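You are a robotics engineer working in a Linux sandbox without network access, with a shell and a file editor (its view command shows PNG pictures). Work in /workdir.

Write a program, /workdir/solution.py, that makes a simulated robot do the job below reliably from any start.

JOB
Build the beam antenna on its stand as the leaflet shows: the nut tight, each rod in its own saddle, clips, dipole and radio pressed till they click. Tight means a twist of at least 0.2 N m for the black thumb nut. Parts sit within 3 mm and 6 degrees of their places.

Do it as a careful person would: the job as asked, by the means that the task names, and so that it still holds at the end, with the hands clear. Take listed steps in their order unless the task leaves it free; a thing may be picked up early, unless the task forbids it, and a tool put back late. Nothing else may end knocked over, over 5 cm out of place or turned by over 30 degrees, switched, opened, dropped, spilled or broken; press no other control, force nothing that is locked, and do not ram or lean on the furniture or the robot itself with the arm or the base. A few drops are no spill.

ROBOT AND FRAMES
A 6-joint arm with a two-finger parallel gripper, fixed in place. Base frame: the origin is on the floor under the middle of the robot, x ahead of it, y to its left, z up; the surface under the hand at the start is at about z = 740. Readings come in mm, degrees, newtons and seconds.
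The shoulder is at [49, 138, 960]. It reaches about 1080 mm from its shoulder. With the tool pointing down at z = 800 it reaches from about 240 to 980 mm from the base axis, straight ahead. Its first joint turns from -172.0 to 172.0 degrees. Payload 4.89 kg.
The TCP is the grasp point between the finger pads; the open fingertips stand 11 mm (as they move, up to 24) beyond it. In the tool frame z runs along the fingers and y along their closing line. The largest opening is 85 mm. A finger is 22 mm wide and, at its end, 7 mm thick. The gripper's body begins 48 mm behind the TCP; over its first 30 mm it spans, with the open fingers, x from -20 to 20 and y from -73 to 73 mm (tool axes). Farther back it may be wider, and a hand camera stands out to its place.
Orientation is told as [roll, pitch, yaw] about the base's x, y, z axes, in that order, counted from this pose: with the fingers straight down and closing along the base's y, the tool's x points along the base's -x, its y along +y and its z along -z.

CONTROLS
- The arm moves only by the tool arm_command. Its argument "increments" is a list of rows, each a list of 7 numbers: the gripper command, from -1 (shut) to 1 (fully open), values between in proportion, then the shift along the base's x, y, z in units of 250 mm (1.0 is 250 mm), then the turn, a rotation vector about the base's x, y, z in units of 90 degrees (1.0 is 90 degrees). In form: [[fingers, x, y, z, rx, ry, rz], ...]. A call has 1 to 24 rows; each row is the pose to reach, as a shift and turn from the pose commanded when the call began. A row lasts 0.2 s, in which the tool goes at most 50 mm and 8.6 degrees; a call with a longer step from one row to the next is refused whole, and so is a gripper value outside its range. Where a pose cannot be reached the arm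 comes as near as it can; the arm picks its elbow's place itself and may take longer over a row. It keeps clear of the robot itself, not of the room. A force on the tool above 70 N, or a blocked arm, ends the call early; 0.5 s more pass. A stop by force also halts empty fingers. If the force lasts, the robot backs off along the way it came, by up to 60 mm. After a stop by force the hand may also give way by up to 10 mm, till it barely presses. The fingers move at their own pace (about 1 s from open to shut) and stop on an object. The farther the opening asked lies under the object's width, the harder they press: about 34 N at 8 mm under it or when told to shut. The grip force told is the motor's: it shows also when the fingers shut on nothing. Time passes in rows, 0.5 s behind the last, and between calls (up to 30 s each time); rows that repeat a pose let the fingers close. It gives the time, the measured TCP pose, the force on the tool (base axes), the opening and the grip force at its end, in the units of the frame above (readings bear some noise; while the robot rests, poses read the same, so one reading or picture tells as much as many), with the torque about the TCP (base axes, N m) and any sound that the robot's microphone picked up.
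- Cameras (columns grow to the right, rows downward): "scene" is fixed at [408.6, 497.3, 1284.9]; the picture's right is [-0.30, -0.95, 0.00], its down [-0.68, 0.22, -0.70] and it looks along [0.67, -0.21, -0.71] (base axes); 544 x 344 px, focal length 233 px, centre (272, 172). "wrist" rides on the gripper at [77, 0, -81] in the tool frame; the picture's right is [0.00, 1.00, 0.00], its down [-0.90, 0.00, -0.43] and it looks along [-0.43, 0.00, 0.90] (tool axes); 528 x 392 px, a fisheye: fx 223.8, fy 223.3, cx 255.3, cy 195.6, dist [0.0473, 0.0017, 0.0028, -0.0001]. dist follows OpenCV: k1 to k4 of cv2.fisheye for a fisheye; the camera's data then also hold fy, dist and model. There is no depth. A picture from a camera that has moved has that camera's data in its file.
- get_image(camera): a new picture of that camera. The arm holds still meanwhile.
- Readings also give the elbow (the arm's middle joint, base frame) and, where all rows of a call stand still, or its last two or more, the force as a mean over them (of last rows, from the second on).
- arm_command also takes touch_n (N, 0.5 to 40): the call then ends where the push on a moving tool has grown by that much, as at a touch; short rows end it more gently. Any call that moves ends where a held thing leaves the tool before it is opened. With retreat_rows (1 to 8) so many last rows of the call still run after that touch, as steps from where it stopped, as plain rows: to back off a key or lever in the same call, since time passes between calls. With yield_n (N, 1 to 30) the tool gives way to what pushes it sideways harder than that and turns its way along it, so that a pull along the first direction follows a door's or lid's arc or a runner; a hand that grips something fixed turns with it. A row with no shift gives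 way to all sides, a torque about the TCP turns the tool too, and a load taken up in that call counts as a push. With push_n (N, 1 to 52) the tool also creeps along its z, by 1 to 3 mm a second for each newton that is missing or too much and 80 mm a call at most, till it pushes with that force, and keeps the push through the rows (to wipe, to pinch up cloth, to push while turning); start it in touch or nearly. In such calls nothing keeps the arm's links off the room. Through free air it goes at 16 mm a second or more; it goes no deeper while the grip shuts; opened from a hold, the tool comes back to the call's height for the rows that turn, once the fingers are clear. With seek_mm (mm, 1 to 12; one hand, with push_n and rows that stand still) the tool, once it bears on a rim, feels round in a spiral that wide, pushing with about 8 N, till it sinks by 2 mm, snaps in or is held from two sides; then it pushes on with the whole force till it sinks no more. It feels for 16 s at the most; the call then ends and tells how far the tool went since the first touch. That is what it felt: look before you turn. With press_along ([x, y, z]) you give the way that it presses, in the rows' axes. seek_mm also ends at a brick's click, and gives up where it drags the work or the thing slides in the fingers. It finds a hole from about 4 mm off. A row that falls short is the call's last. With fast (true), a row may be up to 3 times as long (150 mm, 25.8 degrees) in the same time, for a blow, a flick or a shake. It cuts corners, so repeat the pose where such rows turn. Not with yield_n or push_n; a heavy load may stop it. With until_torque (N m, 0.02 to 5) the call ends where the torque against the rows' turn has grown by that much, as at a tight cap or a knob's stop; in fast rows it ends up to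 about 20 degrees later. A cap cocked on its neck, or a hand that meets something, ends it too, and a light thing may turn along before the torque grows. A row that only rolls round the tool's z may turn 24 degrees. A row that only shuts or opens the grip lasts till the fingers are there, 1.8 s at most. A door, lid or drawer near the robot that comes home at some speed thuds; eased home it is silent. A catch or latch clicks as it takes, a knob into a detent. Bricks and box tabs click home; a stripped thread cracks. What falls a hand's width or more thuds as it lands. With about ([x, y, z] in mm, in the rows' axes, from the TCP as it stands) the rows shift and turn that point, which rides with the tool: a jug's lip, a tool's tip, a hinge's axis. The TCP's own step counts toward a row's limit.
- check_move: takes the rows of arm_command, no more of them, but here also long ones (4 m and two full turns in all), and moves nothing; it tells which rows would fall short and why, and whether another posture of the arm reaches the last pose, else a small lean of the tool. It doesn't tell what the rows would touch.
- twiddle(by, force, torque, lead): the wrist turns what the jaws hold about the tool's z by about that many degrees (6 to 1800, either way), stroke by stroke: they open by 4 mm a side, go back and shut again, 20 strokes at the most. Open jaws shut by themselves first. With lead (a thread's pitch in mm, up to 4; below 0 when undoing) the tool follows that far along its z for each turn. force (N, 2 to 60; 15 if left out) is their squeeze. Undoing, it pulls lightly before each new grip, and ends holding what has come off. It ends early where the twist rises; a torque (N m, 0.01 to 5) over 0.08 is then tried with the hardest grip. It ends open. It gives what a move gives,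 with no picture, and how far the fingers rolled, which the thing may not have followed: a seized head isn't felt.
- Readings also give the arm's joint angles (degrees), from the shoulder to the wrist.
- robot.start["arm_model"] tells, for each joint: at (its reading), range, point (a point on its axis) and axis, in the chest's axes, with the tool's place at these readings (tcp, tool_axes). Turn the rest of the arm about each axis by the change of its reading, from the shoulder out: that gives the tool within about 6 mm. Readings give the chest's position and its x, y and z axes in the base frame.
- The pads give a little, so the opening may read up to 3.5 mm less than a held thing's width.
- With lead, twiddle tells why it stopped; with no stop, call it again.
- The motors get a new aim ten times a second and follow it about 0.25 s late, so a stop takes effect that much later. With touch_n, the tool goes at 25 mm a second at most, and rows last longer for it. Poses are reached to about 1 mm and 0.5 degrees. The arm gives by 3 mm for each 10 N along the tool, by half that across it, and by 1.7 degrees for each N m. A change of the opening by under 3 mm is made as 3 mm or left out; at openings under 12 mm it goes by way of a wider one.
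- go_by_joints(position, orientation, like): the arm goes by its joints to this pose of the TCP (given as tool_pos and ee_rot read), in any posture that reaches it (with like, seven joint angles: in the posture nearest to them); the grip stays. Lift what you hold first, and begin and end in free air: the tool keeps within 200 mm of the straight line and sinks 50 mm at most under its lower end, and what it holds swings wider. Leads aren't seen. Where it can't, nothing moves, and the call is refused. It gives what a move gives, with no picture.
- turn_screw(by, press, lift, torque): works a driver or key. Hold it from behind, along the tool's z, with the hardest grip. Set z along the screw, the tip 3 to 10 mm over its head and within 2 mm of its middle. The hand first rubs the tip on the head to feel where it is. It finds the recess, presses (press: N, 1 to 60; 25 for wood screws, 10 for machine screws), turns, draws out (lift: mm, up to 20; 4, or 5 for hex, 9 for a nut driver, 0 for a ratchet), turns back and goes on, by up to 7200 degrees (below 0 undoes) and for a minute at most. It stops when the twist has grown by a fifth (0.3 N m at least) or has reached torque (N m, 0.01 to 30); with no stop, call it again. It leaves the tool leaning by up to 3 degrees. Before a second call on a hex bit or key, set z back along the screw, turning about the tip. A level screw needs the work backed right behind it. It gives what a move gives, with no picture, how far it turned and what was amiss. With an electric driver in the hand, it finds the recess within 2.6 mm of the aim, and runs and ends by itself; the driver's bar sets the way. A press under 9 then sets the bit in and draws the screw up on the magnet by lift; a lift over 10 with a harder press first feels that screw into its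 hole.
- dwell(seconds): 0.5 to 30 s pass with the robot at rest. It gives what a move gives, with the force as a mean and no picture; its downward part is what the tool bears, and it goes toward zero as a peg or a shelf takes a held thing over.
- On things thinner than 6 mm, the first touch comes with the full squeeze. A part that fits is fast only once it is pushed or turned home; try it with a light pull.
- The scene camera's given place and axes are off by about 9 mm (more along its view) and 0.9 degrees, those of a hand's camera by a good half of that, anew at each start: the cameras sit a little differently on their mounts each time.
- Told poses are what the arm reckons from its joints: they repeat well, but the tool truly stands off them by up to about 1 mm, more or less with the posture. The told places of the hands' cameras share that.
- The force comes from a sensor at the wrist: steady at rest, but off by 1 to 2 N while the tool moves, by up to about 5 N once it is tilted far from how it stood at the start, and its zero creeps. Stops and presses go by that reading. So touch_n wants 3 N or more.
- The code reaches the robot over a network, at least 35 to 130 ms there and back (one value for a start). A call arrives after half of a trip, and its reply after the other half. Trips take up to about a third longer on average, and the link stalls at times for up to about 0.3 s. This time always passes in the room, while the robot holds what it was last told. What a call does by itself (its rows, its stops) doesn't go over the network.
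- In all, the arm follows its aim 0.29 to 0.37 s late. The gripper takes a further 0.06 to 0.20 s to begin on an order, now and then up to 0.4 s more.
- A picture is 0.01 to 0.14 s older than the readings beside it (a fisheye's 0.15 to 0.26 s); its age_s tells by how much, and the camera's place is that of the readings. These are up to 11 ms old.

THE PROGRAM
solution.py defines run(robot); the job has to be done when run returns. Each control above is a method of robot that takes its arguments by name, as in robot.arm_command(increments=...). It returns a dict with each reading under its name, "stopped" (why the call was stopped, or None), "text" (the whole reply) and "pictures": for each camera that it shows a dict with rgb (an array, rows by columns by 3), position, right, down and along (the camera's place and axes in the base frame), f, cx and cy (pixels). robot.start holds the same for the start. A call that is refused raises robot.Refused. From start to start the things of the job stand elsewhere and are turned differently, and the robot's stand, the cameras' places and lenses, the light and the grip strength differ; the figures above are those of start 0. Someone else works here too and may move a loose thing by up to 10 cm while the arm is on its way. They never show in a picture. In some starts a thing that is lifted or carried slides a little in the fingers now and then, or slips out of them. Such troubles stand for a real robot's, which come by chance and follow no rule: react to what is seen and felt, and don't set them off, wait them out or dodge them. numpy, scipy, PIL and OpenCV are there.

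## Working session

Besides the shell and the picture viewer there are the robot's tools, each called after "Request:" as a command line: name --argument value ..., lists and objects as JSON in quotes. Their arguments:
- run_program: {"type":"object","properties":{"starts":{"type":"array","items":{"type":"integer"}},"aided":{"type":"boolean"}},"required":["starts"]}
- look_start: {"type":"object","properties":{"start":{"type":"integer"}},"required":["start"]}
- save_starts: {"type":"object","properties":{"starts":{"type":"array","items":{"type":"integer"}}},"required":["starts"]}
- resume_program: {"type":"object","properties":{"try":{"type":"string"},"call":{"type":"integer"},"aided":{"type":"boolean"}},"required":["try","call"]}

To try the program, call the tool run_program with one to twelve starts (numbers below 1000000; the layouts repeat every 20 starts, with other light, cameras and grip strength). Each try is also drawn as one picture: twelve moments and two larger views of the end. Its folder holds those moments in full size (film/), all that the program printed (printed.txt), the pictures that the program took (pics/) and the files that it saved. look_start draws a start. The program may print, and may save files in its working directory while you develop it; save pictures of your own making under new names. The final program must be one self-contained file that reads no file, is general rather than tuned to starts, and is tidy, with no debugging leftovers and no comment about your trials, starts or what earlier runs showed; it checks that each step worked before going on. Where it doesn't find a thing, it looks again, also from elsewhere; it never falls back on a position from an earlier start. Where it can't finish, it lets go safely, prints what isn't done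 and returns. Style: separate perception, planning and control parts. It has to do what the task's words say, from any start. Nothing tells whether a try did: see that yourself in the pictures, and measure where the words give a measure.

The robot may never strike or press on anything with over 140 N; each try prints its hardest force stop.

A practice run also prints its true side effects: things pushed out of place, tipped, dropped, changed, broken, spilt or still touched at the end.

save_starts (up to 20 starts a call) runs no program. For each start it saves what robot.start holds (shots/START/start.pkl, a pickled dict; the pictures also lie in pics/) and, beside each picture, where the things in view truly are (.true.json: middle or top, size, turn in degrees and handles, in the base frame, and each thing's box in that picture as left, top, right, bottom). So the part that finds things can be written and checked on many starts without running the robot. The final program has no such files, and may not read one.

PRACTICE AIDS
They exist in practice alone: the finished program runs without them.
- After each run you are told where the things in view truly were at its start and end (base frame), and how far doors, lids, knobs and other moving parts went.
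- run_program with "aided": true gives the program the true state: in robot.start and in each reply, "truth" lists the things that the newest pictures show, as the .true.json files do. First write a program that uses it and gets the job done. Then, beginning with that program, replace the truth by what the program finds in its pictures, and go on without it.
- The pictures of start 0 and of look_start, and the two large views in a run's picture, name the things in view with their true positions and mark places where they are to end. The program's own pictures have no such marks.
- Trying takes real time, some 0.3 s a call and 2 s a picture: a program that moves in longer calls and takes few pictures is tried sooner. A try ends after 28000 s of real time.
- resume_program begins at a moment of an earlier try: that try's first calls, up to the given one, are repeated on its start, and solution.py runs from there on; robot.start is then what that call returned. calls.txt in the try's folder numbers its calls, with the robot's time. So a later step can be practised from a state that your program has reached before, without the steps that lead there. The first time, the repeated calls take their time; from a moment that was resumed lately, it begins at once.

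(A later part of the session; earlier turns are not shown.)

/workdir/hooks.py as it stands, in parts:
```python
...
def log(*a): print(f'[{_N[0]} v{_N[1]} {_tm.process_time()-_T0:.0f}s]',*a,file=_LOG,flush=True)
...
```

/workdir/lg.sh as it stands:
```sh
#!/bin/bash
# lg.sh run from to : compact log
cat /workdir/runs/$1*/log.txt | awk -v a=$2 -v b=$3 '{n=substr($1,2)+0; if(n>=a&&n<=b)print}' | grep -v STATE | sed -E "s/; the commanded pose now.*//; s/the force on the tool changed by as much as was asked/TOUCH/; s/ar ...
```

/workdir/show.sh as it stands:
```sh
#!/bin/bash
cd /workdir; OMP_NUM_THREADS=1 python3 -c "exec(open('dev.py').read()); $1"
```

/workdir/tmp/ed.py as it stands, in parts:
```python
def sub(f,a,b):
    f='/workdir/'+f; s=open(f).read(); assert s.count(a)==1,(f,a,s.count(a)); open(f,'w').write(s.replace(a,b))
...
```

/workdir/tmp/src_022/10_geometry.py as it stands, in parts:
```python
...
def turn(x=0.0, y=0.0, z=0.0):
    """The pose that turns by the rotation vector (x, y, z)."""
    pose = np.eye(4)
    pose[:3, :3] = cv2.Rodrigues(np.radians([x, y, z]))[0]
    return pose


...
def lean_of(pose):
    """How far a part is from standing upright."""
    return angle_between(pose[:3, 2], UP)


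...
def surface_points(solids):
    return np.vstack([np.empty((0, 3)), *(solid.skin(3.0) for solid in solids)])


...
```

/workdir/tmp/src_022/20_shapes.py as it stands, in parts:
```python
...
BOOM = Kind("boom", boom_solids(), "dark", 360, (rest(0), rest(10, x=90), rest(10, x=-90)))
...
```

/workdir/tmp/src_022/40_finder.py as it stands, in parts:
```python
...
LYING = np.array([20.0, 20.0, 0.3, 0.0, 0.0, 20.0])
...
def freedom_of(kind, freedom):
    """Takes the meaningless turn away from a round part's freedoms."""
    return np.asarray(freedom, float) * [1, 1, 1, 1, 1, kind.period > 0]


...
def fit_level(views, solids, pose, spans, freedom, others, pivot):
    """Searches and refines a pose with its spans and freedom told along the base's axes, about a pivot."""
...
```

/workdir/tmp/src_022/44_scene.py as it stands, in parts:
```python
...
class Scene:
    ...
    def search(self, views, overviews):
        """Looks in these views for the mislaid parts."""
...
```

```bash
cd /workdir; cat tmp/ed.py; grep -nE "held|SETBACK|MOUNT" runs/023_start120/log.txt | sed -n 1,200p | grep -B1 -A3 -E "slid too far" | cut -c1-150; ./lg.sh 023_start123 322 348 230
```

```text
def sub(f,a,b):
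    f='/workdir/'+f; s=open(f).read(); assert s.count(a)==1,(f,a,s.count(a)); open(f,'w').write(s.replace(a,b))
def cut(f,a,b,new=''):
    f='/workdir/'+f; s=open(f).read(); assert s.count(a)==1,(f,a,s.count(a)); i=s.index(a); j=s.index(b,i) if b else len(s); open(f,'w').write(s[:i]+new+s[j:])
392:[332 v74 55s] held [  0.65  -0.3    2.38  -0.03 -10.27   0.12] 0.85/39
394:[332 v74 56s] SETBACK the clip has slid too far in the fingers
397:[335 v75 56s] held [-0.64  0.11 -2.4   0.03 10.98 -0.04] 1.00/28
402:[339 v75 56s] MOUNT clip [530.27 393.29 739.95  26.49   0.  ]
411:[347 v77 56s] held [-0.3  -0.25  3.12  0.03 -6.82  0.01] 0.93/42
413:[347 v77 56s] SETBACK the clip has slid too far in the fingers
416:[350 v78 56s] held [-0.27  0.11 -2.61  0.01  8.72 -0.07] 1.00/43
421:[354 v78 56s] MOUNT clip [530.12 393.42 739.92  26.33   0.  ]
430:[362 v80 56s] held [  0.17  -0.09   2.98  -0.02 -10.     0.03] 0.85/48
432:[362 v80 57s] SETBACK the clip has slid too far in the fingers
435:[365 v81 57s] held [ 0.02  0.06 -3.14  0.    7.7  -0.02] 1.00/28
440:[369 v81 57s] MOUNT clip [530.07 393.22 739.89  26.23   0.  ]
449:[377 v83 57s] held [ 0.65 -0.06  0.06 -0.    0.    0.08] 0.76/39
[322 v59] refit True [835.58 -15.8 757.34 -0. 0. ] was [835.38 -16.43 757.26 0. 0. ] 0.91/114
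[323 v59] 14 {touch_n: 5.0} [835.6 -16.2 798.1 -0. 0.14] F [0.3 0.2 -0.5] T [-0.03 0.04 -0.01] w 36.4 t 623.8
[324 v59] 1 [835.6 -16.2 798.3 -0. 0.14] F [0.3 -0.1 0. ] T [0. 0.03 -0.02] w 19.6 t 625.2
[325 v59] 5 {touch_n: 12} [835.5 -16.2 814. -0. 0.14] F [0.2 0.7 -1.1] T [-0.11 0.04 -0.05] w 19.6 t 626.9
[326 v59] 19 [620.9 384.6 893.7 29.3 0.2] F [-0.4 -0.4 -0.7] T [0.06 -0.07 -0.01] w 19.6 t 631.4
[327 v60] held [0.11 -0.18 -0.04 0.02 -0.04 0. ] 0.83/90
[327 v60] sighted [-0.19 0. 0.03] 0.02 1.00/89
[328 v60] 4 [620.9 384.5 884.9 29.8 0.22] F [0. 0.3 0. ] T [-0.03 0.01 0. ] w 19.6 t 633.1
[329 v60] 8 {touch_n: 4} [621.6 385.1 879.8 29.8 0.22] F [0.4 0.8 -0.7] T [-0.14 0.05 -0.03] w 19.6 t 634.6 stopped in row 5: TOUCH
[329 v60] gap 6.76
[330 v60] 6 {push_n: 8, seek_mm: 3} [621.8 386.7 874.2 28.92 2.65] F [-2.5 -6.6 10. ] T [-0.46 0.14 -0.01] w 19.6 t 652.5 the tool went since the first touch: [0.4, 1.7, -0.6] heard: pop
[331 v60] 3 [621.8 386.7 874.2 28.92 2.65] F [-2.6 -7. 10.1] T [-0.4 0.09 -0.02] w 19.6 t 653.8
[331 v60] gap 1.20
[331 v60] gap 1.23
[332 v60] 8 {push_n: 18} [622.4 386.2 872.9 28.91 2.51] F [-3.1 -6.9 15.9] T [-0.39 0.14 -0.01] w 19.6 t 656.0 heard: snap, snap
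[333 v60] 5 {push_n: 1.5} [622. 386.7 873. 28.82 2.35] F [0.7 -4.8 2.9] T [-0.31 -0.06 0. ] w 19.6 t 657.7 heard: pop
[334 v60] 1 [621.9 386.7 873. 28.82 2.35] F [-0.2 0.8 -0.4] T [-0.12 0. -0.01] w 27.6 t 659.4 heard: snap
[335 v60] 6 [622. 388.7 922.6 28.82 2.35] F [-0.1 0.6 -0.7] T [-0.09 -0.01 -0.06] w 27.6 t 661.2
[335 v60] SETBACK the arm didnt get where it was sent
[336 v60] 9 [571.1 384.9 939.8 0.3 0.5] F [0.6 0.9 -1.1] T [-0.13 0.09 -0.02] w 27.6 t 663.7
[337 v60] 1 [571.2 384.9 939.7 0.1 0.5] F [0.5 1. -1.1] T [-0.14 0.08 -0.02] w 85.3 t 665.3
[339 v61] 9 [569.9 194.4 939.7 0.1 0.5] F [-0.2 1.4 -1.1] T [-0.21 0. -0.05] w 85.3 t 667.9
[340 v62] seated nut True [-0.38 -0.74 0.01 0. -0. 0. ] 0.98/95
[340 v62] seated red rod True [0.45 -0.61 1.29 -0. 0. 0.06] 1.00/221
[340 v62] seated yellow rod True [0.58 -0.79 0.74 -0. 0. 0.1 ] 0.99/189
[340 v62] seated green rod True [0.11 -0.82 0.5 -0. 0. 0.09] 0.96/187
[340 v62] seated blue rod True [0.28 0.58 0.86 -0. -0. -0.05] 0.92/203
[340 v62] seated purple rod True [0.16 0.41 0.49 -0. 0. -0.14] 0.97/175
[340 v62] seated clip True [-0.15 0.35 0.18 -0. -0. 0.06] 0.79/49
[340 v62] seated clip True [0.02 -0.61 0.34 0. 0. -0.14] 0.92/55
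[340 v62] seated clip True [0.16 0.47 0.32 0. -0. 0.31] 0.98/55
[340 v62] seated clip True [0.01 -0.28 -0.02 -0. 0. 0.07] 1.00/60
[340 v62] seated clip True [0.21 -0.02 -0.04 -0. 0. -0.04] 1.00/49
[340 v62] seated dipole True [0.05 -1.12 1.83 -0. -0. 0.07] 0.90/277
[340 v62] seated radio True [-0.61 0.55 1.94 0. -0. 0. ] 0.74/189
[341 v62] 6 [569.6 194.5 1050.4 0.1 0.1] F [0.2 0.4 -0.5] T [-0.06 0.05 -0.03] w 85.3 t 670.9
```

```bash
cd /workdir; grep -lE "pop" runs/0{15,18,19,23}*/log.txt; grep -E "seek_mm" -B2 -A3 runs/0{18,19,23}*/log.txt | grep -E "seek_mm|gap" | sed -E "s/runs.//; s/.log.txt.//; s/ [0-9]+s\]/]/; s/ +/ /g; s/'//g; s/arm_com//" | cut -c1-250 | head -80
```

```text
runs/023_start123/log.txt
runs/023_start126/log.txt
018_start106[424 v90] gap 5.71
018_start106[425 v90]  6 {push_n: 8, seek_mm: 3} [719.3 430.2 849.1 89.89 1. ] F [0. 1.3 2.1] T [-0.08 -0.1 0.02] w 16.0 t 909.3 the tool went since the first touch: [-0.7, -0.9, 0.3] stopped in row 6: it sank and bears again, or is held from two sid
018_start106[426 v90] gap 1.41
018_start106[426 v90] gap 1.63
018_start111[797 v169] gap 9.01
018_start111[798 v169]  6 {push_n: 8, seek_mm: 3} [653.8 423.7 873.6 28.31 46.58] F [4.5 0.8 8. ] T [-0.1 0.16 0.01] w 20.0 t 1698.4 the tool went since the first touch: [-0.9, -2.4, -2.0]
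018_start111[799 v169] gap 1.23
018_start111[799 v169] gap 1.56
019_start110[566 v141] gap 4.80
019_start110[567 v141]  6 {push_n: 8, seek_mm: 3} [769.5 489.2 848.1 90.19 0.92] F [0.9 0. 1.1] T [0.06 0.1 0. ] w 16.0 t 1326.5 the tool went since the first touch: [-0.9, -0.8, 0.2] stopped in row 6: it sank and bears again, or is held from two sid
019_start110[568 v141] gap 1.70
019_start110[568 v141] gap 1.44
019_start110[819 v202] gap 7.85
019_start110[820 v202]  6 {push_n: 8, seek_mm: 3} [770.2 434.1 841.2 -0.59 1.12] F [1.6 0.4 1.5] T [ 0.07 0.19 -0.01] w 34.0 t 1828.5 the tool went since the first touch: [-0.8, -0.3, 0.2] stopped in row 6: it sank and bears again, or is held from tw
019_start110[821 v202] gap 2.45
019_start110[821 v202] gap 2.33
023_start120[284 v65] gap 4.63
023_start120[285 v65]  6 {push_n: 8, seek_mm: 3} [670.4 539. 846.9 0.5 0.81] F [0.3 1.4 1.2] T [-0.05 -0.06 0. ] w 28.1 t 611.8 the tool went since the first touch: [-0.8, -0.5, 0.2] stopped in row 6: it sank and bears again, or is held from two side
023_start120[286 v65] gap 1.43
023_start120[286 v65] gap 1.37
023_start120[317 v71] gap 4.13
023_start120[318 v71]  6 {push_n: 8, seek_mm: 3} [670. 346.9 849.2 90.1 0.81] F [0.5 1.8 1.3] T [-0.13 -0.08 -0.01] w 16.0 t 671.0 the tool went since the first touch: [-0.8, -0.3, 0.2] stopped in row 6: it sank and bears again, or is held from two s
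023_start120[319 v71] gap 1.23
023_start120[319 v71] gap 1.04
023_start120[395 v86] gap 5.00
023_start120[396 v86]  6 {push_n: 8, seek_mm: 3} [669.6 238.9 846.7 -0.99 1.14] F [1.6 1.4 1.7] T [-0.05 0. 0.03] w 28.1 t 811.4 the tool went since the first touch: [-0.9, -0.1, 0.2] stopped in row 6: it sank and bears again, or is held from two sid
023_start120[397 v86] gap 0.90
023_start120[397 v86] gap 1.02
023_start120[428 v92] gap 5.74
023_start120[429 v92]  6 {push_n: 8, seek_mm: 3} [671.2 486.2 875.2 29.9 1.1] F [ 0.4 -1.3 0.5] T [-0.03 -0.02 0.01] w 20.0 t 878.4 the tool went since the first touch: [-0.1, 1.4, 0.2] stopped in row 6: it sank and bears again, or is held from two s
023_start120[430 v92] gap 1.84
023_start120[430 v92] gap 1.54
023_start121[268 v49] gap 3.82
023_start121[269 v49]  6 {push_n: 8, seek_mm: 3} [619.5 399. 848.3 90.39 1.28] F [0.6 1.5 0.7] T [-0.13 0.05 -0.02] w 16.0 t 537.6 the tool went since the first touch: [-0.9, -0.4, 0.3] stopped in row 6: it sank and bears again, or is held from two s
023_start121[270 v49] gap 1.02
023_start121[270 v49] gap 1.14
023_start122[270 v53] gap 4.86
023_start122[271 v53]  6 {push_n: 8, seek_mm: 3} [670.2 479.4 848.6 89.7 0.67] F [0.5 1.2 1. ] T [-0.07 0.03 -0.01] w 16.1 t 555.9 the tool went since the first touch: [-0.4, -0.4, 0.2] stopped in row 6: it sank and bears again, or is held from two s
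023_start122[272 v53] gap 1.26
023_start122[272 v53] gap 1.23
023_start122[318 v62] gap 4.11
023_start122[319 v62]  6 {push_n: 8, seek_mm: 3} [671.2 289. 846.5 0.21 0.89] F [-0.3 1.6 1. ] T [-0.1 -0.1 -0.01] w 28.1 t 645.3 the tool went since the first touch: [-0.6, -0.9, 0.2] stopped in row 6: it sank and bears again, or is held from two si
023_start122[320 v62] gap 0.80
023_start122[320 v62] gap 1.13
023_start123[282 v51] gap 3.87
023_start123[283 v51]  6 {push_n: 8, seek_mm: 3} [620. 193.5 846.9 -0.89 1.08] F [ 0.6 0.7 -0.9] T [-0.1 0.04 -0.01] w 28.0 t 550.9 the tool went since the first touch: [-0.9, -0.3, 0.3] stopped in row 6: it sank and bears again, or is held from two 
023_start123[284 v51] gap 0.87
023_start123[284 v51] gap 1.10
023_start123[329 v60] gap 6.76
023_start123[330 v60]  6 {push_n: 8, seek_mm: 3} [621.8 386.7 874.2 28.92 2.65] F [-2.5 -6.6 10. ] T [-0.46 0.14 -0.01] w 19.6 t 652.5 the tool went since the first touch: [0.4, 1.7, -0.6] heard: pop
023_start123[331 v60] gap 1.20
023_start123[331 v60] gap 1.23
023_start124[294 v53] gap 6.04
023_start124[295 v53]  6 {push_n: 8, seek_mm: 3} [670.5 293.7 848.6 90.1 2. ] F [0.1 0. 1.2] T [ 0.01 -0.01 0. ] w 16.0 t 602.4 the tool went since the first touch: [-0.1, -1.0, 0.3] stopped in row 6: it sank and bears again, or is held from two side
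023_start124[296 v53] gap 3.04
023_start124[296 v53] gap 2.91
023_start125[269 v48] gap 4.00
023_start125[270 v48]  6 {push_n: 8, seek_mm: 3} [670.5 347.7 848.3 90.3 0.45] F [ 0. -0.1 0.5] T [-0.01 -0.03 0. ] w 15.8 t 566.7 the tool went since the first touch: [0.5, 0.5, 0.2] stopped in row 6: it sank and bears again, or is held from two sid
023_start125[271 v48] gap 1.30
023_start125[271 v48] gap 1.45
023_start125[286 v51] gap 5.52
023_start125[287 v51]  6 {push_n: 8, seek_mm: 3} [669.9 293. 847.4 -0.39 0.78] F [0.6 0.4 0. ] T [-0.01 0.05 0.01] w 28.1 t 601.2 the tool went since the first touch: [-0.5, -0.3, 0.2] stopped in row 6: it sank and bears again, or is held from two si
023_start125[288 v51] gap 1.42
023_start125[288 v51] gap 1.75
023_start125[303 v54] gap 4.52
023_start125[304 v54]  6 {push_n: 8, seek_mm: 3} [670.8 238.8 847.3 -1.2 0.5] F [0.7 0.2 0.2] T [ 0.04 0.04 -0.01] w 28.1 t 635.1 the tool went since the first touch: [-1.2, -0.1, -4.0] stopped in row 6: it sank and bears again, or is held from two s
023_start125[305 v54] gap 0.62
023_start125[305 v54] gap 1.04
023_start125[320 v57] gap 7.12
023_start125[321 v57]  6 {push_n: 8, seek_mm: 3} [670.9 484. 841.6 -0.5 0.76] F [0.9 0.7 0.4] T [ 0.07 0.03 -0.01] w 33.8 t 669.6 the tool went since the first touch: [-0.4, -0.5, 0.2] stopped in row 6: it sank and bears again, or is held from two si
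023_start125[322 v57] gap 2.81
023_start125[322 v57] gap 2.88
023_start126[248 v45] gap 5.18
023_start126[249 v45]  6 {push_n: 8, seek_mm: 3} [718.8 539.6 848.5 90.5 0.51] F [0. 1.8 2.4] T [-0.07 -0.03 -0.02] w 16.0 t 520.2 the tool went since the first touch: [-0.7, -1.6, -4.2] stopped in row 6: it sank and bears again, or is held from two 
023_start126[250 v45] gap 0.98
023_start126[250 v45] gap 0.82
023_start126[265 v48] gap 4.13
023_start126[266 v48]  6 {push_n: 8, seek_mm: 3} [718.9 429.7 848.4 90.29 0.89] F [0.5 1.4 1.8] T [-0.03 0.08 -0.01] w 16.0 t 553.7 the tool went since the first touch: [-0.4, -1.0, 0.3] stopped in row 6: it sank and bears again, or is held from two 
023_start126[267 v48] gap 1.03
023_start126[267 v48] gap 1.28
```

```bash
cd /workdir; grep -hE "heard" runs/0{18,19,23}*/log.txt | sed -E "s/.*heard/heard/" | sort | uniq -c; grep -E "pop" runs/0{15,18,19,23}*/log.txt | sed -E "s/runs.//; s/.log.txt.//; s/ [0-9]+s\]/]/; s/ +/ /g; s/'//g; s/arm_com//" | cut -c1-250
```

```text
      3 heard: pop
    153 heard: snap
      1 heard: snap, snap
     12 heard: thud
      1 heard: thud stopped in row 7: the held thing left the tool; the commanded pose is now the measured one
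023_start123[330 v60]  6 {push_n: 8, seek_mm: 3} [621.8 386.7 874.2 28.92 2.65] F [-2.5 -6.6 10. ] T [-0.46 0.14 -0.01] w 19.6 t 652.5 the tool went since the first touch: [0.4, 1.7, -0.6] heard: pop
023_start123[333 v60]  5 {push_n: 1.5} [622. 386.7 873. 28.82 2.35] F [ 0.7 -4.8 2.9] T [-0.31 -0.06 0. ] w 19.6 t 657.7 heard: pop
023_start126[348 v63]  5 {push_n: 1.5} [719.1 486.1 873.4 30.4 0.36] F [ 0.9 -2.6 0.3] T [-0.2 -0.05 -0.01] w 19.9 t 708.5 heard: pop
```

```bash
cd /workdir; ./lg.sh 023_start126 338 360 230; ls runs/023_start126 | grep -v -E "pkl|state"; cat runs/023_start126/printed.txt | tail -30
```

```text
[338 v62] 14 {touch_n: 5.0} [893. 125.6 798.3 -0.3 0.3] F [0.8 1.3 1.7] T [-0.16 0.12 -0.02] w 36.3 t 683.5
[339 v62] 1 [893. 125.6 798.6 -0.3 0.3] F [0.6 1.3 2.1] T [-0.21 0.11 -0.02] w 19.9 t 685.1
[340 v62] 5 {touch_n: 12} [892.8 125.8 814.5 -0.3 0.3] F [0.4 0.5 0.2] T [-0.07 0.07 -0.03] w 19.9 t 686.8
[341 v62] 18 [719.3 485.8 894.2 30. 0.32] F [0.1 0.7 0.6] T [-0.09 0.03 -0.03] w 19.9 t 691.2
[342 v63] held [0.75 0.13 0.05 0.1 -0.04 -0. ] 0.78/83
[342 v63] sighted [-0.17 0.08 -0.18] 0.03 1.00/97
[343 v63] 4 [718.1 485.2 885.4 30. 0.36] F [0.3 0.9 1. ] T [-0.12 0.05 -0.02] w 19.9 t 693.1
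[344 v63] 8 {touch_n: 4} [718.8 484.9 880.2 30. 0.36] F [0.8 1.1 -0.2] T [-0.12 -0.01 -0.03] w 19.9 t 694.8 stopped in row 5: TOUCH
[344 v63] gap 7.08
[345 v63] 6 {push_n: 8, seek_mm: 3} [719. 486.6 875. 29.9 1.12] F [0.3 -0.5 1.2] T [-0.1 0.05 -0.01] w 19.9 t 703.0 the tool went since the first touch: [0.1, 1.4, 0.1] stopped in row 6: it sank and bears again, or is held from tw
[346 v63] 3 [719. 485.9 874.9 30.4 0.14] F [0.3 -0.8 0.6] T [-0.31 0. -0.01] w 19.9 t 704.4
[346 v63] gap 1.77
[346 v63] gap 1.60
[347 v63] 8 {push_n: 18} [719.3 485.6 873.3 30.4 0.32] F [-2.3 -5.8 18.1] T [-0.23 0.18 -0.02] w 19.9 t 706.7 heard: snap
[348 v63] 5 {push_n: 1.5} [719.1 486.1 873.4 30.4 0.36] F [0.9 -2.6 0.3] T [-0.2 -0.05 -0.01] w 19.9 t 708.5 heard: pop
[349 v63] 1 [719.5 486.9 873.5 30.4 0.14] F [-0.2 0.9 0.7] T [-0.11 -0.03 -0.03] w 27.7 t 709.6 heard: snap
[350 v63] 6 [719.6 486.9 923.4 30.4 0.14] F [0.9 0.7 0.3] T [-0.1 0.13 -0.03] w 27.7 t 711.6
[351 v64] seated radio True [0.45 0.47 0.01 -0. -0. 0. ] 0.87/106
[352 v64] 9 [669.3 485.6 939.3 0.1 0.2] F [0.2 0.8 0.9] T [-0.1 0.03 -0.02] w 27.7 t 714.3
[353 v64] 1 [669.3 485.6 939.3 0.1 0.1] F [0. 0.9 1. ] T [-0.11 0.01 -0.02] w 85.0 t 716.1
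[355 v65] 9 [669.4 295.2 940.1 0.1 0.1] F [0.4 1.3 0.6] T [-0.18 0.06 -0.02] w 85.0 t 718.7
[356 v66] seated nut True [-0.09 0.52 -0.17 -0. 0. 0. ] 0.99/68
[356 v66] seated red rod True [-0.25 -0.92 1.07 -0. 0. 0.02] 1.00/209
[356 v66] seated yellow rod True [0.17 -0.62 0.59 -0. 0. -0.05] 1.00/184
[356 v66] seated green rod True [-0.49 -0.2 0.2 -0. 0. -0.01] 0.96/177
[356 v66] seated blue rod True [-0.21 0.48 0.26 -0. 0. -0.05] 0.94/196
[356 v66] seated purple rod True [-0.09 0.45 -0.13 0. 0. -0. ] 0.94/164
[356 v66] seated clip True [-0.37 -0.29 0.2 0. 0. 0.19] 0.86/47
[356 v66] seated clip True [0.14 0.32 0.1 0. -0. 0.12] 0.95/52
[356 v66] seated clip True [-0.27 -0.1 0.12 -0. 0. 0.21] 1.00/52
[356 v66] seated clip True [0.14 -0.02 -0.24 0. -0. 0.13] 1.00/53
[356 v66] seated clip True [0.15 0.21 -0.22 -0. 0. 0.3 ] 1.00/47
[356 v66] seated dipole True [0.38 0.91 1.56 0. 0. 0.21] 0.93/270
[356 v66] seated radio True [-0.03 0.74 1.51 0. -0. 0. ] 0.70/181
[357 v66] 6 [669.5 295.2 1050.1 0.1 0.2] F [0.7 0.9 0.2] T [-0.12 0.11 -0.04] w 85.0 t 721.9
calls.txt
film
film.png
log.txt
pics
printed.txt
solution.py
Setback: the clip isn't between the fingers.
The antenna is built.
```

```bash
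cd /workdir; python3 - <<'E'
import re,glob,collections
d=collections.defaultdict(list)
for f in glob.glob('runs/02[3]*/log.txt')+glob.glob('runs/01[89]*/log.txt'):
    k=None
    for l in open(f):
        m=re.search(r'\] (MOUNT|PARK) ([a-z ]+?) \[',l)
        if m: k=m.group(2).split()[-1]
        m=re.search(r'refit (True|False).* ([\d.]+)/(\d+)$',l)
        if m: d[k].append((float(m.group(2)),m.group(1)[0],int(m.group(3)),f[5:17],l.split(']')[0]))
for k,v in d.items():
    v.sort(); print(k,len(v),[(a,b,c,e[-3:]) for a,b,c,e,_ in v[:12]])
E
./lg.sh 023_start120 20 60 170 | grep -vE "^\[[0-9]+ v[0-9]+\] [0-9]+ "
```

```text
rod 161 [(0.87, 'T', 135, '125'), (0.92, 'T', 186, '125'), (0.93, 'T', 170, '100'), (0.93, 'T', 178, '103'), (0.93, 'T', 184, '127'), (0.95, 'T', 146, '103'), (0.95, 'T', 148, '106'), (0.95, 'T', 152, '106'), (0.95, 'T', 160, '126'), (0.95, 'T', 160, '128'), (0.95, 'T', 165, '122'), (0.95, 'T', 187, '100')]
clip 236 [(0.0, 'F', 58, '105'), (0.0, 'F', 67, '101'), (0.65, 'T', 54, '105'), (0.78, 'T', 106, '103'), (0.8, 'T', 94, '107'), (0.8, 'T', 118, '103'), (0.86, 'T', 70, '101'), (0.86, 'T', 70, '101'), (0.86, 'T', 104, '108'), (0.87, 'T', 126, '111'), (0.88, 'T', 96, '105'), (0.89, 'T', 71, '123')]
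boom 33 [(0.0, 'F', 246, '102'), (0.6, 'F', 269, '120'), (0.78, 'T', 224, '128'), (0.79, 'T', 247, '104'), (0.8, 'T', 234, '102'), (0.82, 'T', 270, '101'), (0.85, 'T', 225, '105'), (0.85, 'T', 274, '107'), (0.85, 'T', 312, '129'), (0.86, 'T', 246, '126'), (0.86, 'T', 247, '104'), (0.87, 'T', 270, '120')]
nut 39 [(0.83, 'T', 236, '104'), (0.85, 'T', 231, '124'), (0.95, 'T', 70, '111'), (0.99, 'T', 70, '111'), (0.99, 'T', 106, '111'), (1.0, 'T', 47, '102'), (1.0, 'T', 47, '122'), (1.0, 'T', 64, '100'), (1.0, 'T', 64, '105'), (1.0, 'T', 64, '107'), (1.0, 'T', 64, '108'), (1.0, 'T', 64, '110')]
dipole 36 [(0.79, 'T', 296, '101'), (0.83, 'T', 298, '127'), (0.84, 'T', 271, '100'), (0.84, 'T', 288, '103'), (0.88, 'T', 275, '131'), (0.89, 'T', 271, '107'), (0.89, 'T', 285, '121'), (0.9, 'T', 271, '107'), (0.9, 'T', 271, '122'), (0.9, 'T', 292, '111'), (0.9, 'T', 303, '127'), (0.91, 'T', 275, '130')]
radio 33 [(0.77, 'T', 164, '111'), (0.79, 'T', 124, '104'), (0.83, 'T', 110, '103'), (0.87, 'T', 104, '125'), (0.88, 'T', 113, '127'), (0.9, 'T', 103, '107'), (0.9, 'T', 114, '101'), (0.9, 'T', 122, '107'), (0.91, 'T', 100, '102'), (0.91, 'T', 106, '104'), (0.91, 'T', 106, '128'), (0.91, 'T', 106, '131')]
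[20 v10] calib [-7.15 -4.75 -6.95 0.02 -0.39 0.15] [670.49 389.36 740. -90.12 0. ]
[22 v11] found boom [811.63 303.67 740.11 98.74 0. ]
[22 v11] found nut [591.52 400.58 740.02 0. 0. ]
[22 v11] found red rod [634.06 71.71 759.92 127.52 0. ]
[22 v11] found yellow rod [568.3 157.48 760.01 127.52 0. ]
[22 v11] found green rod [656.16 43.16 759.86 127.53 0. ]
[22 v11] found blue rod [590.31 128.82 760.01 127.56 0. ]
[22 v11] found purple rod [612.27 100.36 760.04 127.61 0. ]
[22 v11] found clip [512.71 276.56 740.07 88.03 0. ]
[22 v11] found clip [550.11 533.44 740.02 111.42 0. ]
[22 v11] found clip [568.71 476.25 740.08 109.34 0. ]
[22 v11] found clip [636.96 564.21 740.05 66.94 0. ]
[22 v11] found clip [510.95 463.32 740. 106.92 0. ]
[22 v11] found dipole [676.84 291.68 740.48 73.18 0. ]
[22 v11] found radio [922.87 113.01 757.28 0. 0. ]
[22 v11] PARK clip [636.96 564.21 740.05 66.94 0. ]
[22 v11] way (0, 0, 8) 0 open 32.0 back 50.0 [636.96 564.21 769.18 66.94 0. ] > [530.49 393.36 769.13 21.94 0. ]
[26 v12] refit True [636.47 564.51 740.03 68.05 0. ] was [636.96 564.21 740.05 66.94 0. ] 1.00/64
[30 v12] SETBACK the clip isnt between the fingers
[30 v12] SURVEY
[35 v14] found clip [578.71 577.49 740.02 72.55 0. ]
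[35 v14] PARK clip [578.71 577.49 740.02 72.55 0. ]
[35 v14] way (0, 0, 8) 0 open 32.0 back 50.0 [578.71 577.49 769.14 72.55 0. ] > [530.49 393.36 769.13 27.55 0. ]
[39 v15] refit True [578.67 578.45 739.98 72.98 0. ] was [578.71 577.49 740.02 72.55 0. ] 1.00/64
[44 v16] held [0.13 -0.05 -0.04 -0. 0. -0. ] 1.00/31
[48 v16] PARK dipole [676.84 291.68 740.48 73.18 0. ]
[48 v16] way (0, 0, 11) 90 open 50.0 back 50.0 [676.84 291.68 768.24 -16.82 0. ] > [754.49 121.36 767.76 -61.82 0. ]
[51 v17] refit True [677.02 292.29 740.79 -106.88 0. ] was [676.84 291.68 740.48 -106.82 0. ] 0.98/271
[56 v18] held [0.09 0.21 0.45 -0.01 0.03 0.12] 0.93/278
[60 v18] MOUNT boom [811.63 303.67 740.11 98.74 0. ]
[60 v18] way (0, 0, 9) 0 open 36.0 back 50.0 [811.63 303.67 767.02 -81.26 0. ] > [670.49 389.36 821.92 89.88 0. ]
```

```bash
cd /workdir; ./lg.sh 023_start120 60 125 170 | grep -vE "^\[[0-9]+ v[0-9]+\] [0-9]+ "; cat src/40_finder.py
```

```text
[60 v18] MOUNT boom [811.63 303.67 740.11 98.74 0. ]
[60 v18] way (0, 0, 9) 0 open 36.0 back 50.0 [811.63 303.67 767.02 -81.26 0. ] > [670.49 389.36 821.92 89.88 0. ]
[63 v19] refit False [811.63 303.67 740.11 98.74 0. ] was [811.63 303.67 740.11 98.74 0. ] 0.60/269
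[65 v19] SETBACK the boom isnt where it was seen
[65 v19] SURVEY
[90 v30] found boom None
[90 v30] HUNT boom [811.63 303.67]
[106 v37] not boom ON SEAT [34, 35, 36, 37] [0.52 -3.18 -2.21 0.01 -0.02 0.41] 0.04/682 TRUTH [([811.0, 306.0, 755.0], -81.0, 0)]
[106 v37] IDENT boom True [34] [915. 341. 795.] (array([811.53, 304.94, 762.33]), array([0., -0., 1.])) 0.92/951 TRUTH [([811.0, 306.0, 755.0], -81.0, 0)]
[116 v41] not boom ON SEAT [38, 39, 40, 41] [-2.1 -3.82 -3.08 -0. -0.02 0.9 ] 0.06/701 TRUTH [([811.0, 306.0, 755.0], -81.0, 0)]
[116 v41] IDENT boom True [38] [812. 305. 762.] (array([811.46, 304.83, 762.45]), array([-0., 0., 1.])) 0.96/889 TRUTH [([811.0, 306.0, 755.0], -81.0, 0)]
[116 v41] MOUNT boom [811.46 304.83 740.45 -81.31 0. ]
[116 v41] way (0, 0, 9) 0 open 36.0 back 50.0 [811.46 304.83 767.37 98.69 0. ] > [670.49 389.36 821.92 89.88 0. ]
[119 v42] refit True [811.63 305.2 740.52 -81.33 0. ] was [811.46 304.83 740.45 -81.31 0. ] 0.87/270
[124 v43] held [-0.18 0.15 -0.3 -0.03 0.08 0.13] 0.78/284
[124 v43] sighted [0.22 0.1 0.06] 0.02 1.00/110
# ----------------------------------------------------------------------------
# Perception: finding parts on the bench and in the hand.
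# ----------------------------------------------------------------------------

# Hue (degrees), its tolerance, and the least saturation.
COLOURS = {
    "red": (0, 11, 0.35),
    "orange": (20, 9, 0.52),
    "yellow": (44, 8, 0.45),
    "brass": (44, 10, 0.22),
    "green": (130, 24, 0.16),
    "teal": (176, 16, 0.30),
    "blue": (223, 18, 0.28),
    "purple": (277, 24, 0.20),
}
LYING = np.array([20.0, 20.0, 0.3, 0.0, 0.0, 20.0])


def colour_score(colours, look):
    """From 0 to 1: how well white-balanced colours (rows, columns, 3) match a look."""
    hue, saturation, value = cv2.split(cv2.cvtColor(np.clip(colours, 0, None).astype(np.float32),
                                                    cv2.COLOR_RGB2HSV))
    middle, tolerance, low = COLOURS[look]
    return (np.clip(2.0 - 1.5 * np.abs(wrap(hue - middle)) / tolerance, 0, 1)
            * np.clip((saturation - low) / 0.12 + 0.5, 0, 1) * (value > 22))


class Plan:
    """A view laid flat on level planes round a point; columns run along x, rows along y."""

    def __init__(self, view, middle, radius, cell):
        self.view, self.cell = view, cell
        steps = np.arange(-radius, radius + cell / 2, cell)
        self.xy = np.stack(np.meshgrid(middle[0] + steps, middle[1] + steps), -1)

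    def layer(self, z):
        """The colours on the plane at height z, and where they are to be trusted."""
        points = np.dstack([self.xy, np.full(self.xy.shape[:2], z)])
        pixels = self.view.project(points).astype(np.float32)
        seen = cv2.remap(self.view.clear, pixels[..., 0], pixels[..., 1], cv2.INTER_NEAREST) > 0
        seen &= unit(self.view.eye - points)[..., 2] > 0.5
        return self.view.sample(pixels, cv2.INTER_LINEAR), seen

    def score(self, z, look):
        """From 0 to 1 where the plane at height z shows a look; NaN where it isn't seen."""
        colours, seen = self.layer(z)
        if look != "dark":
            return np.where(seen, colour_score(colours, look), np.nan)
        level = colours.max(2)
        coarse = cv2.resize(level, None, fx=self.cell / 8, fy=self.cell / 8, interpolation=cv2.INTER_AREA)
        ground = ndimage.gaussian_filter(ndimage.percentile_filter(coarse, 65, size=17), 2)
        ground = cv2.resize(ground, level.shape[::-1], interpolation=cv2.INTER_LINEAR)
        grey = np.ptp(colours, axis=2) < 0.3 * level + 6
        return np.where(seen, np.clip((0.85 - level / (ground + 1)) / 0.3, 0, 1) * grey, np.nan)

    def bare(self):
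        """1 where the bench shows plain and grey, 0 where it doesn't; NaN where it isn't seen."""
        colours, seen = self.layer(BENCH_Z)
        level = colours.mean(2) + 10
        smooth = ndimage.gaussian_gradient_magnitude(np.log(level), 1.0) < 0.035
        grey = ndimage.uniform_filter(np.ptp(colours, axis=2) / level, 3) < 0.2
        return np.where(seen, smooth & grey, np.nan)


def footprint(solids, look, cell):
    """Points inside the coloured parts of a shape seen from above, and in a band round them."""
    points = np.vstack([solid.skin(cell) for solid in solids if solid.look == look])
    points = points[points[:, 2] < points[:, 2].min() + 45]
    size = int(np.linalg.norm(points[:, :2], axis=1).max() / cell + 12 / cell)
    mask = np.zeros((2 * size + 1, 2 * size + 1), bool)
    index = np.rint(points[:, :2] / cell).astype(int) + size
    mask[index[:, 1], index[:, 0]] = True
    mask = ndimage.binary_closing(mask)
    away = ndimage.distance_transform_edt(~mask) * cell
    band = (away > 2.5) & (away < 8)
    return mask.astype(np.float32), band.astype(np.float32), np.percentile(points[:, 2], (15, 85))


def spot(plan, kind, height, count):
    """Rough poses where a kind's footprint best matches its colour, the best first."""
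    inside, band, levels = footprint(kind.solids, kind.look, plan.cell)
    score = np.mean([plan.score(BENCH_Z + height + z, kind.look) for z in levels], axis=0)
    score = np.nan_to_num(score - 0.4).astype(np.float32)
    template = inside / inside.sum() - band / band.sum()
    size = len(template) // 2
    turns = math.ceil(math.radians(kind.period) * size / 2.5)
    best, best_yaw = np.full(score.shape, -1.0, np.float32), np.zeros(score.shape)
    for yaw in np.linspace(0, kind.period, max(turns, 1), endpoint=False):
        turned = cv2.warpAffine(template, cv2.getRotationMatrix2D((size, size), -yaw, 1), template.shape)
        match = cv2.filter2D(score, -1, turned, borderType=cv2.BORDER_CONSTANT)
        best_yaw[match > best] = yaw
        best = np.maximum(best, match)
    peaks = np.argwhere((best == ndimage.maximum_filter(best, int(18 / plan.cell))) & (best > 0.22))
    peaks = sorted(map(tuple, peaks), key=lambda peak: -best[peak])[:count]
    return [upright(*plan.xy[peak], BENCH_Z + height, best_yaw[peak]) for peak in peaks]


def freedom_of(kind, freedom):
    """Takes the meaningless turn away from a round part's freedoms."""
    return np.asarray(freedom, float) * [1, 1, 1, 1, 1, kind.period > 0]


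def colour_share(view, kind, pose, others=()):
    """How much of what the view shows of a shape has its colour."""
    if kind.look not in COLOURS:
        return 1.0
    outline = Outline(view, kind.solids, pose, 1, others)
    if not outline.count or not (outline.looks == kind.look).any():
        return 0.0
    inner = (outline.pixels - 1.5 * outline.normals)[outline.looks == kind.look]
    return float(np.mean(colour_score(view.sample(inner[None]), kind.look) > 0.3))


def seen_share(view, kind, pose, others=()):
    points = np.vstack([solid.skin(6) for solid in kind.solids if solid.look])
    return float(np.mean(view.shows(apply(pose, points), others, 0.0)))


def fit_level(views, solids, pose, spans, freedom, others, pivot):
    """Searches and refines a pose with its spans and freedom told along the base's axes, about a pivot."""
    level = shift(*pivot)
    tumble = inverse(level) @ pose
    solids = placed(solids, tumble)
    start = search_pose(views, solids, level, spans, others) if np.any(spans) else level
    fit = refine_pose(views, solids, start, freedom, others)
    return replace(fit, pose=fit.pose @ tumble)


def fit_lying(views, kind, pose, others=(), freedom=LYING):
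    """Fits a part that lies within a few millimetres of a pose."""
    size = np.linalg.norm(surface_points(tuple(kind.solids)), axis=1).max()
    mask = freedom_of(kind, np.ones(6)) if lean_of(pose) < 10 else 1.0
    spans = np.array([5, 5, 0, 0, 0, math.degrees(3.5 / size)])
    return fit_level(views, kind.solids, pose, mask * spans, mask * freedom, others, pose[:3, 3])


def find(view, kind, middle, radius, others=(), count=4, freedom=LYING):
    """All things of a kind that the view shows round a point, the surest first."""
    cell = max(1.0, (view.eye[2] - BENCH_Z) / 200) * (2 if kind in (BOOM, STAND) else 1)
    plan = Plan(view, middle, radius, cell)
    fits = []
    for height in kind.heights:
        for rough in spot(plan, kind, height, count):
            fit = fit_lying([view], kind, rough, others, freedom)
            if (fit.good(0.55) and seen_share(view, kind, fit.pose, others) > 0.45
                    and colour_share(view, kind, fit.pose, others) > 0.5):
                fits.append(fit)
    return sorted(fits, key=lambda fit: -fit.share)
```

```bash
cd /workdir; ./show.sh "
v=LV('023_start120',19); sc=state('023_start120',60); b=sc.boom
scr=sc.screens([b],b.pose[:3,3])
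f=fit_lying([v],BOOM,b.pose,scr); print(P(f.pose),f.share,f.count)
tile([overlay(v,[(BOOM.solids,f.pose)],3),overlay(v,[(BOOM.solids,b.pose)],3)])
"
```

```text
[811.83 302.89 739.98  98.64   0.  ] 0.5996588832074875 271
```

View /workdir/tmp/a.png

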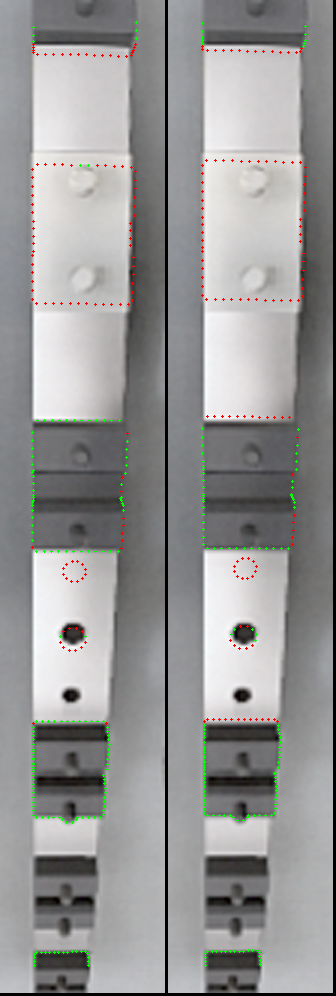

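```bash
cd /workdir; python3 - <<'E'
exec(open('tmp/ed.py').read())
sub('src/40_finder.py','''def fit_lying(views, kind, pose, others=(), freedom=LYING):
    """Fits a part that lies within a few millimetres of a pose."""
    size = np.linalg.norm(surface_points(tuple(kind.solids)), axis=1).max()
    mask = freedom_of(kind, np.ones(6)) if lean_of(pose) < 10 else 1.0
    spans = np.array([5, 5, 0, 0, 0, math.degrees(3.5 / size)])
    return fit_level(views, kind.solids, pose, mask * spans, mask * freedom, others, pose[:3, 3])
''','''def either_way(kind, pose):
    """A pose and, as the boom's two halves look much alike, for the boom also the other way round."""
    return [pose, pose @ turn(z=180)] if kind is BOOM else [pose]


def best(fits):
    return max(fits, key=lambda fit: fit.share)


def fit_lying(views, kind, pose, others=(), freedom=LYING):
    """Fits a part that lies within a few millimetres of a pose."""
    size = np.linalg.norm(surface_points(tuple(kind.solids)), axis=1).max()
    mask = freedom_of(kind, np.ones(6)) if lean_of(pose) < 10 else 1.0
    spans = np.array([5, 5, 0, 0, 0, math.degrees(3.5 / size)])
    return best(fit_level(views, kind.solids, start, mask * spans, mask * freedom, others, pose[:3, 3])
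                for start in either_way(kind, pose))
''')
E
grep -n "best\b" src/*.py | grep -v "^src/30\|^src/40" ; grep -n "fit_lying\|find(" src/*.py; cat src/43_tumbled.py src/42_calibrate.py
```

```text
src/43_tumbled.py:115:    """The pose of a part's core that best lies within the stains, by a random search that narrows."""
src/43_tumbled.py:123:        best = np.repeat(np.argsort(stain_cost(stains, points, rotations, places))[:kept], 600 // kept)
src/43_tumbled.py:124:        steps = random.normal(0, size, (len(best), 6))
src/43_tumbled.py:126:        rotations = Rotation.from_rotvec(steps[:, 3:] * free / size_of(kind)).as_matrix() @ rotations[best]
src/43_tumbled.py:127:        places = places[best] + steps[:, :3] / 2
src/52_planner.py:96:        """The best of the picks by which a part can be brought to one of the goals, or None."""
src/52_planner.py:97:        best = None
src/52_planner.py:99:            for goal in goals if best is None or way.cost < best.cost else ():
src/52_planner.py:104:                if room >= 0.5 and (best is None or cost < best.cost) and clutter.room(hand_solids(width), descent) > 2:
src/52_planner.py:105:                    best = replace(way, goal=goal, cost=cost)
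src/52_planner.py:106:        return best
src/52_planner.py:205:        best, most = None, openness((0, 0, 0)) + 2
src/52_planner.py:222:                        best, most = Drag(tool if from_above else end, tool, end, width), worth
src/52_planner.py:223:        return best
src/40_finder.py:138:def fit_lying(views, kind, pose, others=(), freedom=LYING):
src/40_finder.py:147:def find(view, kind, middle, radius, others=(), count=4, freedom=LYING):
src/40_finder.py:154:            fit = fit_lying([view], kind, rough, others, freedom)
src/42_calibrate.py:10:    fits = [fit for fit in find(view, STAND, middle, radius, count=3, freedom=ANY_HEIGHT) if fit.good(0.75)]
src/44_scene.py:155:        for fit in find(view, kind, view.tool[:2, 3], 360, count=10 if kind in (CLIP, NUT) else 3):
src/44_scene.py:183:        fit = fit_lying(views, part.kind, part.pose, screens)

# ----------------------------------------------------------------------------
# Perception: finding a lost part, wherever and however it has come to lie.
# ----------------------------------------------------------------------------

LEVEL = np.array([5.0, 5.0, 5.0, 0.2, 0.2, 15.0])
ASKEW = np.array([5.0, 5.0, 5.0, 15.0, 15.0, 15.0])
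WOOD_HUE = 38.0              # wood is redder than this, brass mostly yellower


def confusable(look, other):
    if look in COLOURS and other in COLOURS:
        return abs(wrap(COLOURS[look][0] - COLOURS[other][0])) < 26
    return look == other


class Stain:
    """Where a view shows a kind's colour that no known thing accounts for."""

    def __init__(self, view, kind, things):
        self.view = view
        colours = view.rgb / view.white
        size = int(45 * view.focal[0] / (view.eye[2] - BENCH_Z)) | 1
        if kind.look == "dark":
            level = colours.max(2)
            mask = (level < 0.6 * ndimage.grey_closing(level, size)) & (np.ptp(colours, axis=2) < 0.3 * level + 6)
        else:
            mask = colour_score(colours, kind.look) > 0.5
            mask &= ~ndimage.grey_opening(mask, size)
        if kind.look == "brass":
            hue = cv2.cvtColor(colours.astype(np.float32), cv2.COLOR_RGB2HSV)[..., 0]
            mask &= (hue > WOOD_HUE) | ~self._covered(things, lambda look: look == "wood")
        alike = self._covered(things, lambda look: confusable(kind.look, look))
        self.depths = np.where(view.clear & ~alike, self._depths(things), 0.0)
        self.away = ndimage.distance_transform_edt(~(mask & (self.depths > 0))) / view.focal[0]

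    def _pixels(self, points):
        pixels = np.clip(np.rint(self.view.project(points)).astype(int), 0, np.array(self.view.clear.shape[::-1]) - 1)
        return pixels[..., 1], pixels[..., 0]

    def _depths(self, things):
        """For each pixel, how far off the nearest of some things is."""
        points = points_of(things)
        depths = np.full(self.view.clear.shape, np.inf)
        np.minimum.at(depths, self._pixels(points), np.linalg.norm(points - self.view.eye, axis=1))
        return ndimage.minimum_filter(depths, 5)

    def _covered(self, things, wanted):
        """The pixels that show solids with certain looks."""
        return np.isfinite(self._depths([([solid for solid in solids if wanted(solid.look)], pose)
                                         for solids, pose in things]))

    def misses(self, points):
        """How far points lie beside the stain, up to 10 mm; NaN where they can't be seen."""
        pixels, far = self._pixels(points), np.linalg.norm(points - self.view.eye, axis=-1)
        return np.where(self.depths[pixels] > far - 6, np.minimum(self.away[pixels] * far, 10), np.nan)


def stained(stains, places):
    """The points over some places that at least two views show within their stains, and hardly one beside it."""
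    heights = BENCH_Z + np.arange(4, 115, 6)
    points = np.c_[np.repeat(places, len(heights), axis=0), np.tile(heights, len(places))]
    misses = np.array([stain.misses(points) for stain in stains])
    hits = (misses < 2.5).sum(0)
    return points[(hits >= 2) & (hits > 2 * (misses > 4).sum(0))]


def clusters(points, reach):
    """The places at which points crowd, the thickest crowd first."""
    while len(points) >= 4:
        tree = cKDTree(points)
        crowd = tree.query_ball_point(points, 14.0, return_length=True)
        if crowd.max() < 4:
            return
        middle = points[tree.query_ball_point(points[np.argmax(crowd)], reach)].mean(0)
        yield middle
        points = points[np.linalg.norm(points - points[np.argmax(crowd)], axis=1) > reach]


@lru_cache(maxsize=None)
def core_of(kind):
    """The middle of a kind's coloured solids, and points on them as seen from there."""
    points = surface_points(tuple(s for s in kind.solids if s.look == kind.look and s.half.min() > 0.1))
    middle = (points.min(0) + points.max(0)) / 2
    return shift(*middle), (points - middle)[np.linspace(0, len(points) - 1, 70).astype(int)]


def middle_of(kind, pose):
    return (pose @ core_of(kind)[0])[:3, 3]


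def size_of(kind):
    return np.abs(core_of(kind)[1]).max()


@lru_cache(maxsize=None)
def turnings(kind):
    """The quarter turns about a part's core that each make it look different."""
    found = {}
    for vector in Rotation.create_group("O").as_rotvec(degrees=True):
        solids = placed(kind.solids, turn(*vector) @ inverse(core_of(kind)[0]))
        shape = frozenset(tuple(np.rint(np.r_[s.pose[:3, 3], np.abs(s.pose[:3, :3]) @ s.half] + 0.01)) for s in solids)
        found.setdefault(shape, turn(*vector))
    return list(found.values())


def stain_cost(stains, points, rotations, places):
    """For many poses of some points, how badly they miss the stains or sink into the bench."""
    world = np.einsum("nij,kj->nki", rotations, points) + places[:, None]
    misses = [np.nan_to_num(stain.misses(world), nan=1.5).mean(1) for stain in stains]
    return np.mean(misses, axis=0) + 0.3 * np.maximum(BENCH_Z - world[..., 2].min(1), 0)


def fill_stains(stains, kind, seeds, level):
    """The pose of a part's core that best lies within the stains, by a random search that narrows."""
    random, points = np.random.default_rng(0), core_of(kind)[1]
    free = np.array([0, 0, 1] if level else [1, 1, 1])
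    rotations = Rotation.from_rotvec(random.uniform(-math.pi, math.pi, (2400, 3)) * free).as_matrix()
    rotations = rotations @ random.choice([rest[:3, :3] for rest in kind.rests], len(rotations))
    places = random.choice(seeds, len(rotations)) - np.einsum("nij,nj->ni", rotations,
                                                              random.choice(points, len(rotations)))
    for size, kept in zip(np.geomspace(8, 0.4, 14), np.geomspace(100, 10, 14).astype(int)):
        best = np.repeat(np.argsort(stain_cost(stains, points, rotations, places))[:kept], 600 // kept)
        steps = random.normal(0, size, (len(best), 6))
        steps[::600 // kept] = 0
        rotations = Rotation.from_rotvec(steps[:, 3:] * free / size_of(kind)).as_matrix() @ rotations[best]
        places = places[best] + steps[:, :3] / 2
    pose = shift(*places[0])
    pose[:3, :3] = rotations[0]
    return pose


def squared(kind, pose):
    """Takes the meaningless spin out of a round part's pose, so that one of its cross axes lies level."""
    x, y, z = pose[2, :3]
    if kind in RODS.values():
        return pose @ turn(y=math.degrees(math.atan2(x, z)))
    return pose if kind.period else pose @ turn(z=math.degrees(math.atan2(y, x)))


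def fit_tumbled(views, kind, point, things, screens):
    """Fits a part that lies in any way near a point; the fit's share is less if nothing would bear it."""
    stains = [Stain(view, kind, things) for view in views]
    middle, core = core_of(kind)
    skin = surface_points(tuple(kind.solids))
    steps = np.arange(-35 - size_of(kind), 36 + size_of(kind), 3.0)
    seeds = stained(stains, point[:2] + np.stack(np.meshgrid(steps, steps), -1).reshape(-1, 2))
    bearers, guesses, fits = cKDTree(points_of(things)), [], [Fit(None, 0.0, 0)]
    spans = np.array([3, 3, 0, 0, 0, math.degrees(2.5 / size_of(kind))])
    for level in (True, False) if len(seeds) else ():
        cores = fill_stains(stains, kind, seeds, level) @ np.array(turnings(kind))
        costs = stain_cost(stains, core, cores[:, :3, :3], cores[:, :3, 3])
        for pose in cores[costs < min(costs.min() + 1.2, 3.0)] @ inverse(middle):
            guesses.append((pose, LEVEL if level else ASKEW, 0.04 if level else 0.08))
            height = apply(pose, skin)[:, 2].min() - BENCH_Z
            if level and height < 12:
                guesses.append((raised(pose, 0.2 - height), LYING, 0.0))
    for pose, freedom, doubt in guesses:
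        fit = fit_level(views, kind.solids, pose, spans, freedom, screens, middle_of(kind, pose))
        points = apply(fit.pose, skin)
        gap = min(points[:, 2].min() - BENCH_Z, max(bearers.query(points)[0].min() - 1.0, 0))
        doubt += 0.04 * np.clip(abs(gap) - 1.2, 0, 6)
        fits.append(Fit(squared(kind, fit.pose), fit.share - doubt, fit.count))
    return max(fits, key=lambda fit: (fit.share - 0.6) * fit.count ** 0.5)

# ----------------------------------------------------------------------------
# Perception: the stand, which also serves to find how the camera is mounted.
# ----------------------------------------------------------------------------

ANY_HEIGHT = np.array([20.0, 20.0, 10.0, 0.0, 0.0, 20.0])


def find_stand(view, middle, radius):
    """The stand's pose as one view shows it, whatever the mount's error; else None."""
    fits = [fit for fit in find(view, STAND, middle, radius, count=3, freedom=ANY_HEIGHT) if fit.good(0.75)]
    return fits[0].pose if fits else None


def fit_mount(views, poses):
    """Fits the mount's error and the stand together; poses are the stand's as each view shows it."""
    mount = views[0].mount
    stand = upright(*np.mean([pose[:2, 3] for pose in poses], axis=0), BENCH_Z, yaw_of(poses[0]))
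    poses = [pose @ turn(z=180 * round((yaw_of(stand) - yaw_of(pose)) / 180)) for pose in poses]
    prior = 1 / np.array([50, 50, 1e-3, 1e-3, 1e-3, 50, 10, 10, 15, 1.5, 1.5, 1.5, 0.3]) ** 2
    for reach in (2.0, 2.5, 1.5, 1.5):
        outlines = [Outline(view, STAND.solids, pose, reach) for view, pose in zip(views, poses)]
        found, sure = np.hstack([outline.edges(reach) for outline in outlines])
        weights, bias = edge_weights(found, sure, reach / 2), 0.0
        for _ in range(4):
            misses = found - bias - np.hstack([outline.across(stand) for outline in outlines])
            slopes = np.vstack([np.c_[o.slopes(stand), o.mount_slopes(stand), np.ones(o.count)]
                                for o in outlines])
            step = np.linalg.solve((slopes.T * weights) @ slopes + np.diag(prior),
                                   (slopes.T * weights) @ misses - prior * np.r_[np.zeros(6), mount.error, bias])
            stand, mount.error, bias = stand @ twist(step[:6]), mount.error + step[6:12], bias + step[12]
        poses = [stand] * len(views)
    return Fit(stand, float(np.mean(sure * (np.abs(misses) < 0.9))), len(found))


def pin_glint(views, stand):
    """How much the place of the locating pin stands out from the stand's dark head."""
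    points = apply(stand, post(PIN_X, 0, (HEAD_Z + 2, HEAD_Z + 7), 2).skin(1))
    glint = 0.0
    for view in views:
        if view.shows(points, placed(STAND.solids[-1:], stand)).all():
            levels = view.sample(view.project(points)[None])[0].mean(1)
            glint += levels.std() / (levels.mean() + 10)
    return glint


def toward_pin(views, stand):
    """The stand's pose with its x towards the locating pin."""
    return max(stand, stand @ turn(z=180), key=lambda pose: pin_glint(views, pose))
```

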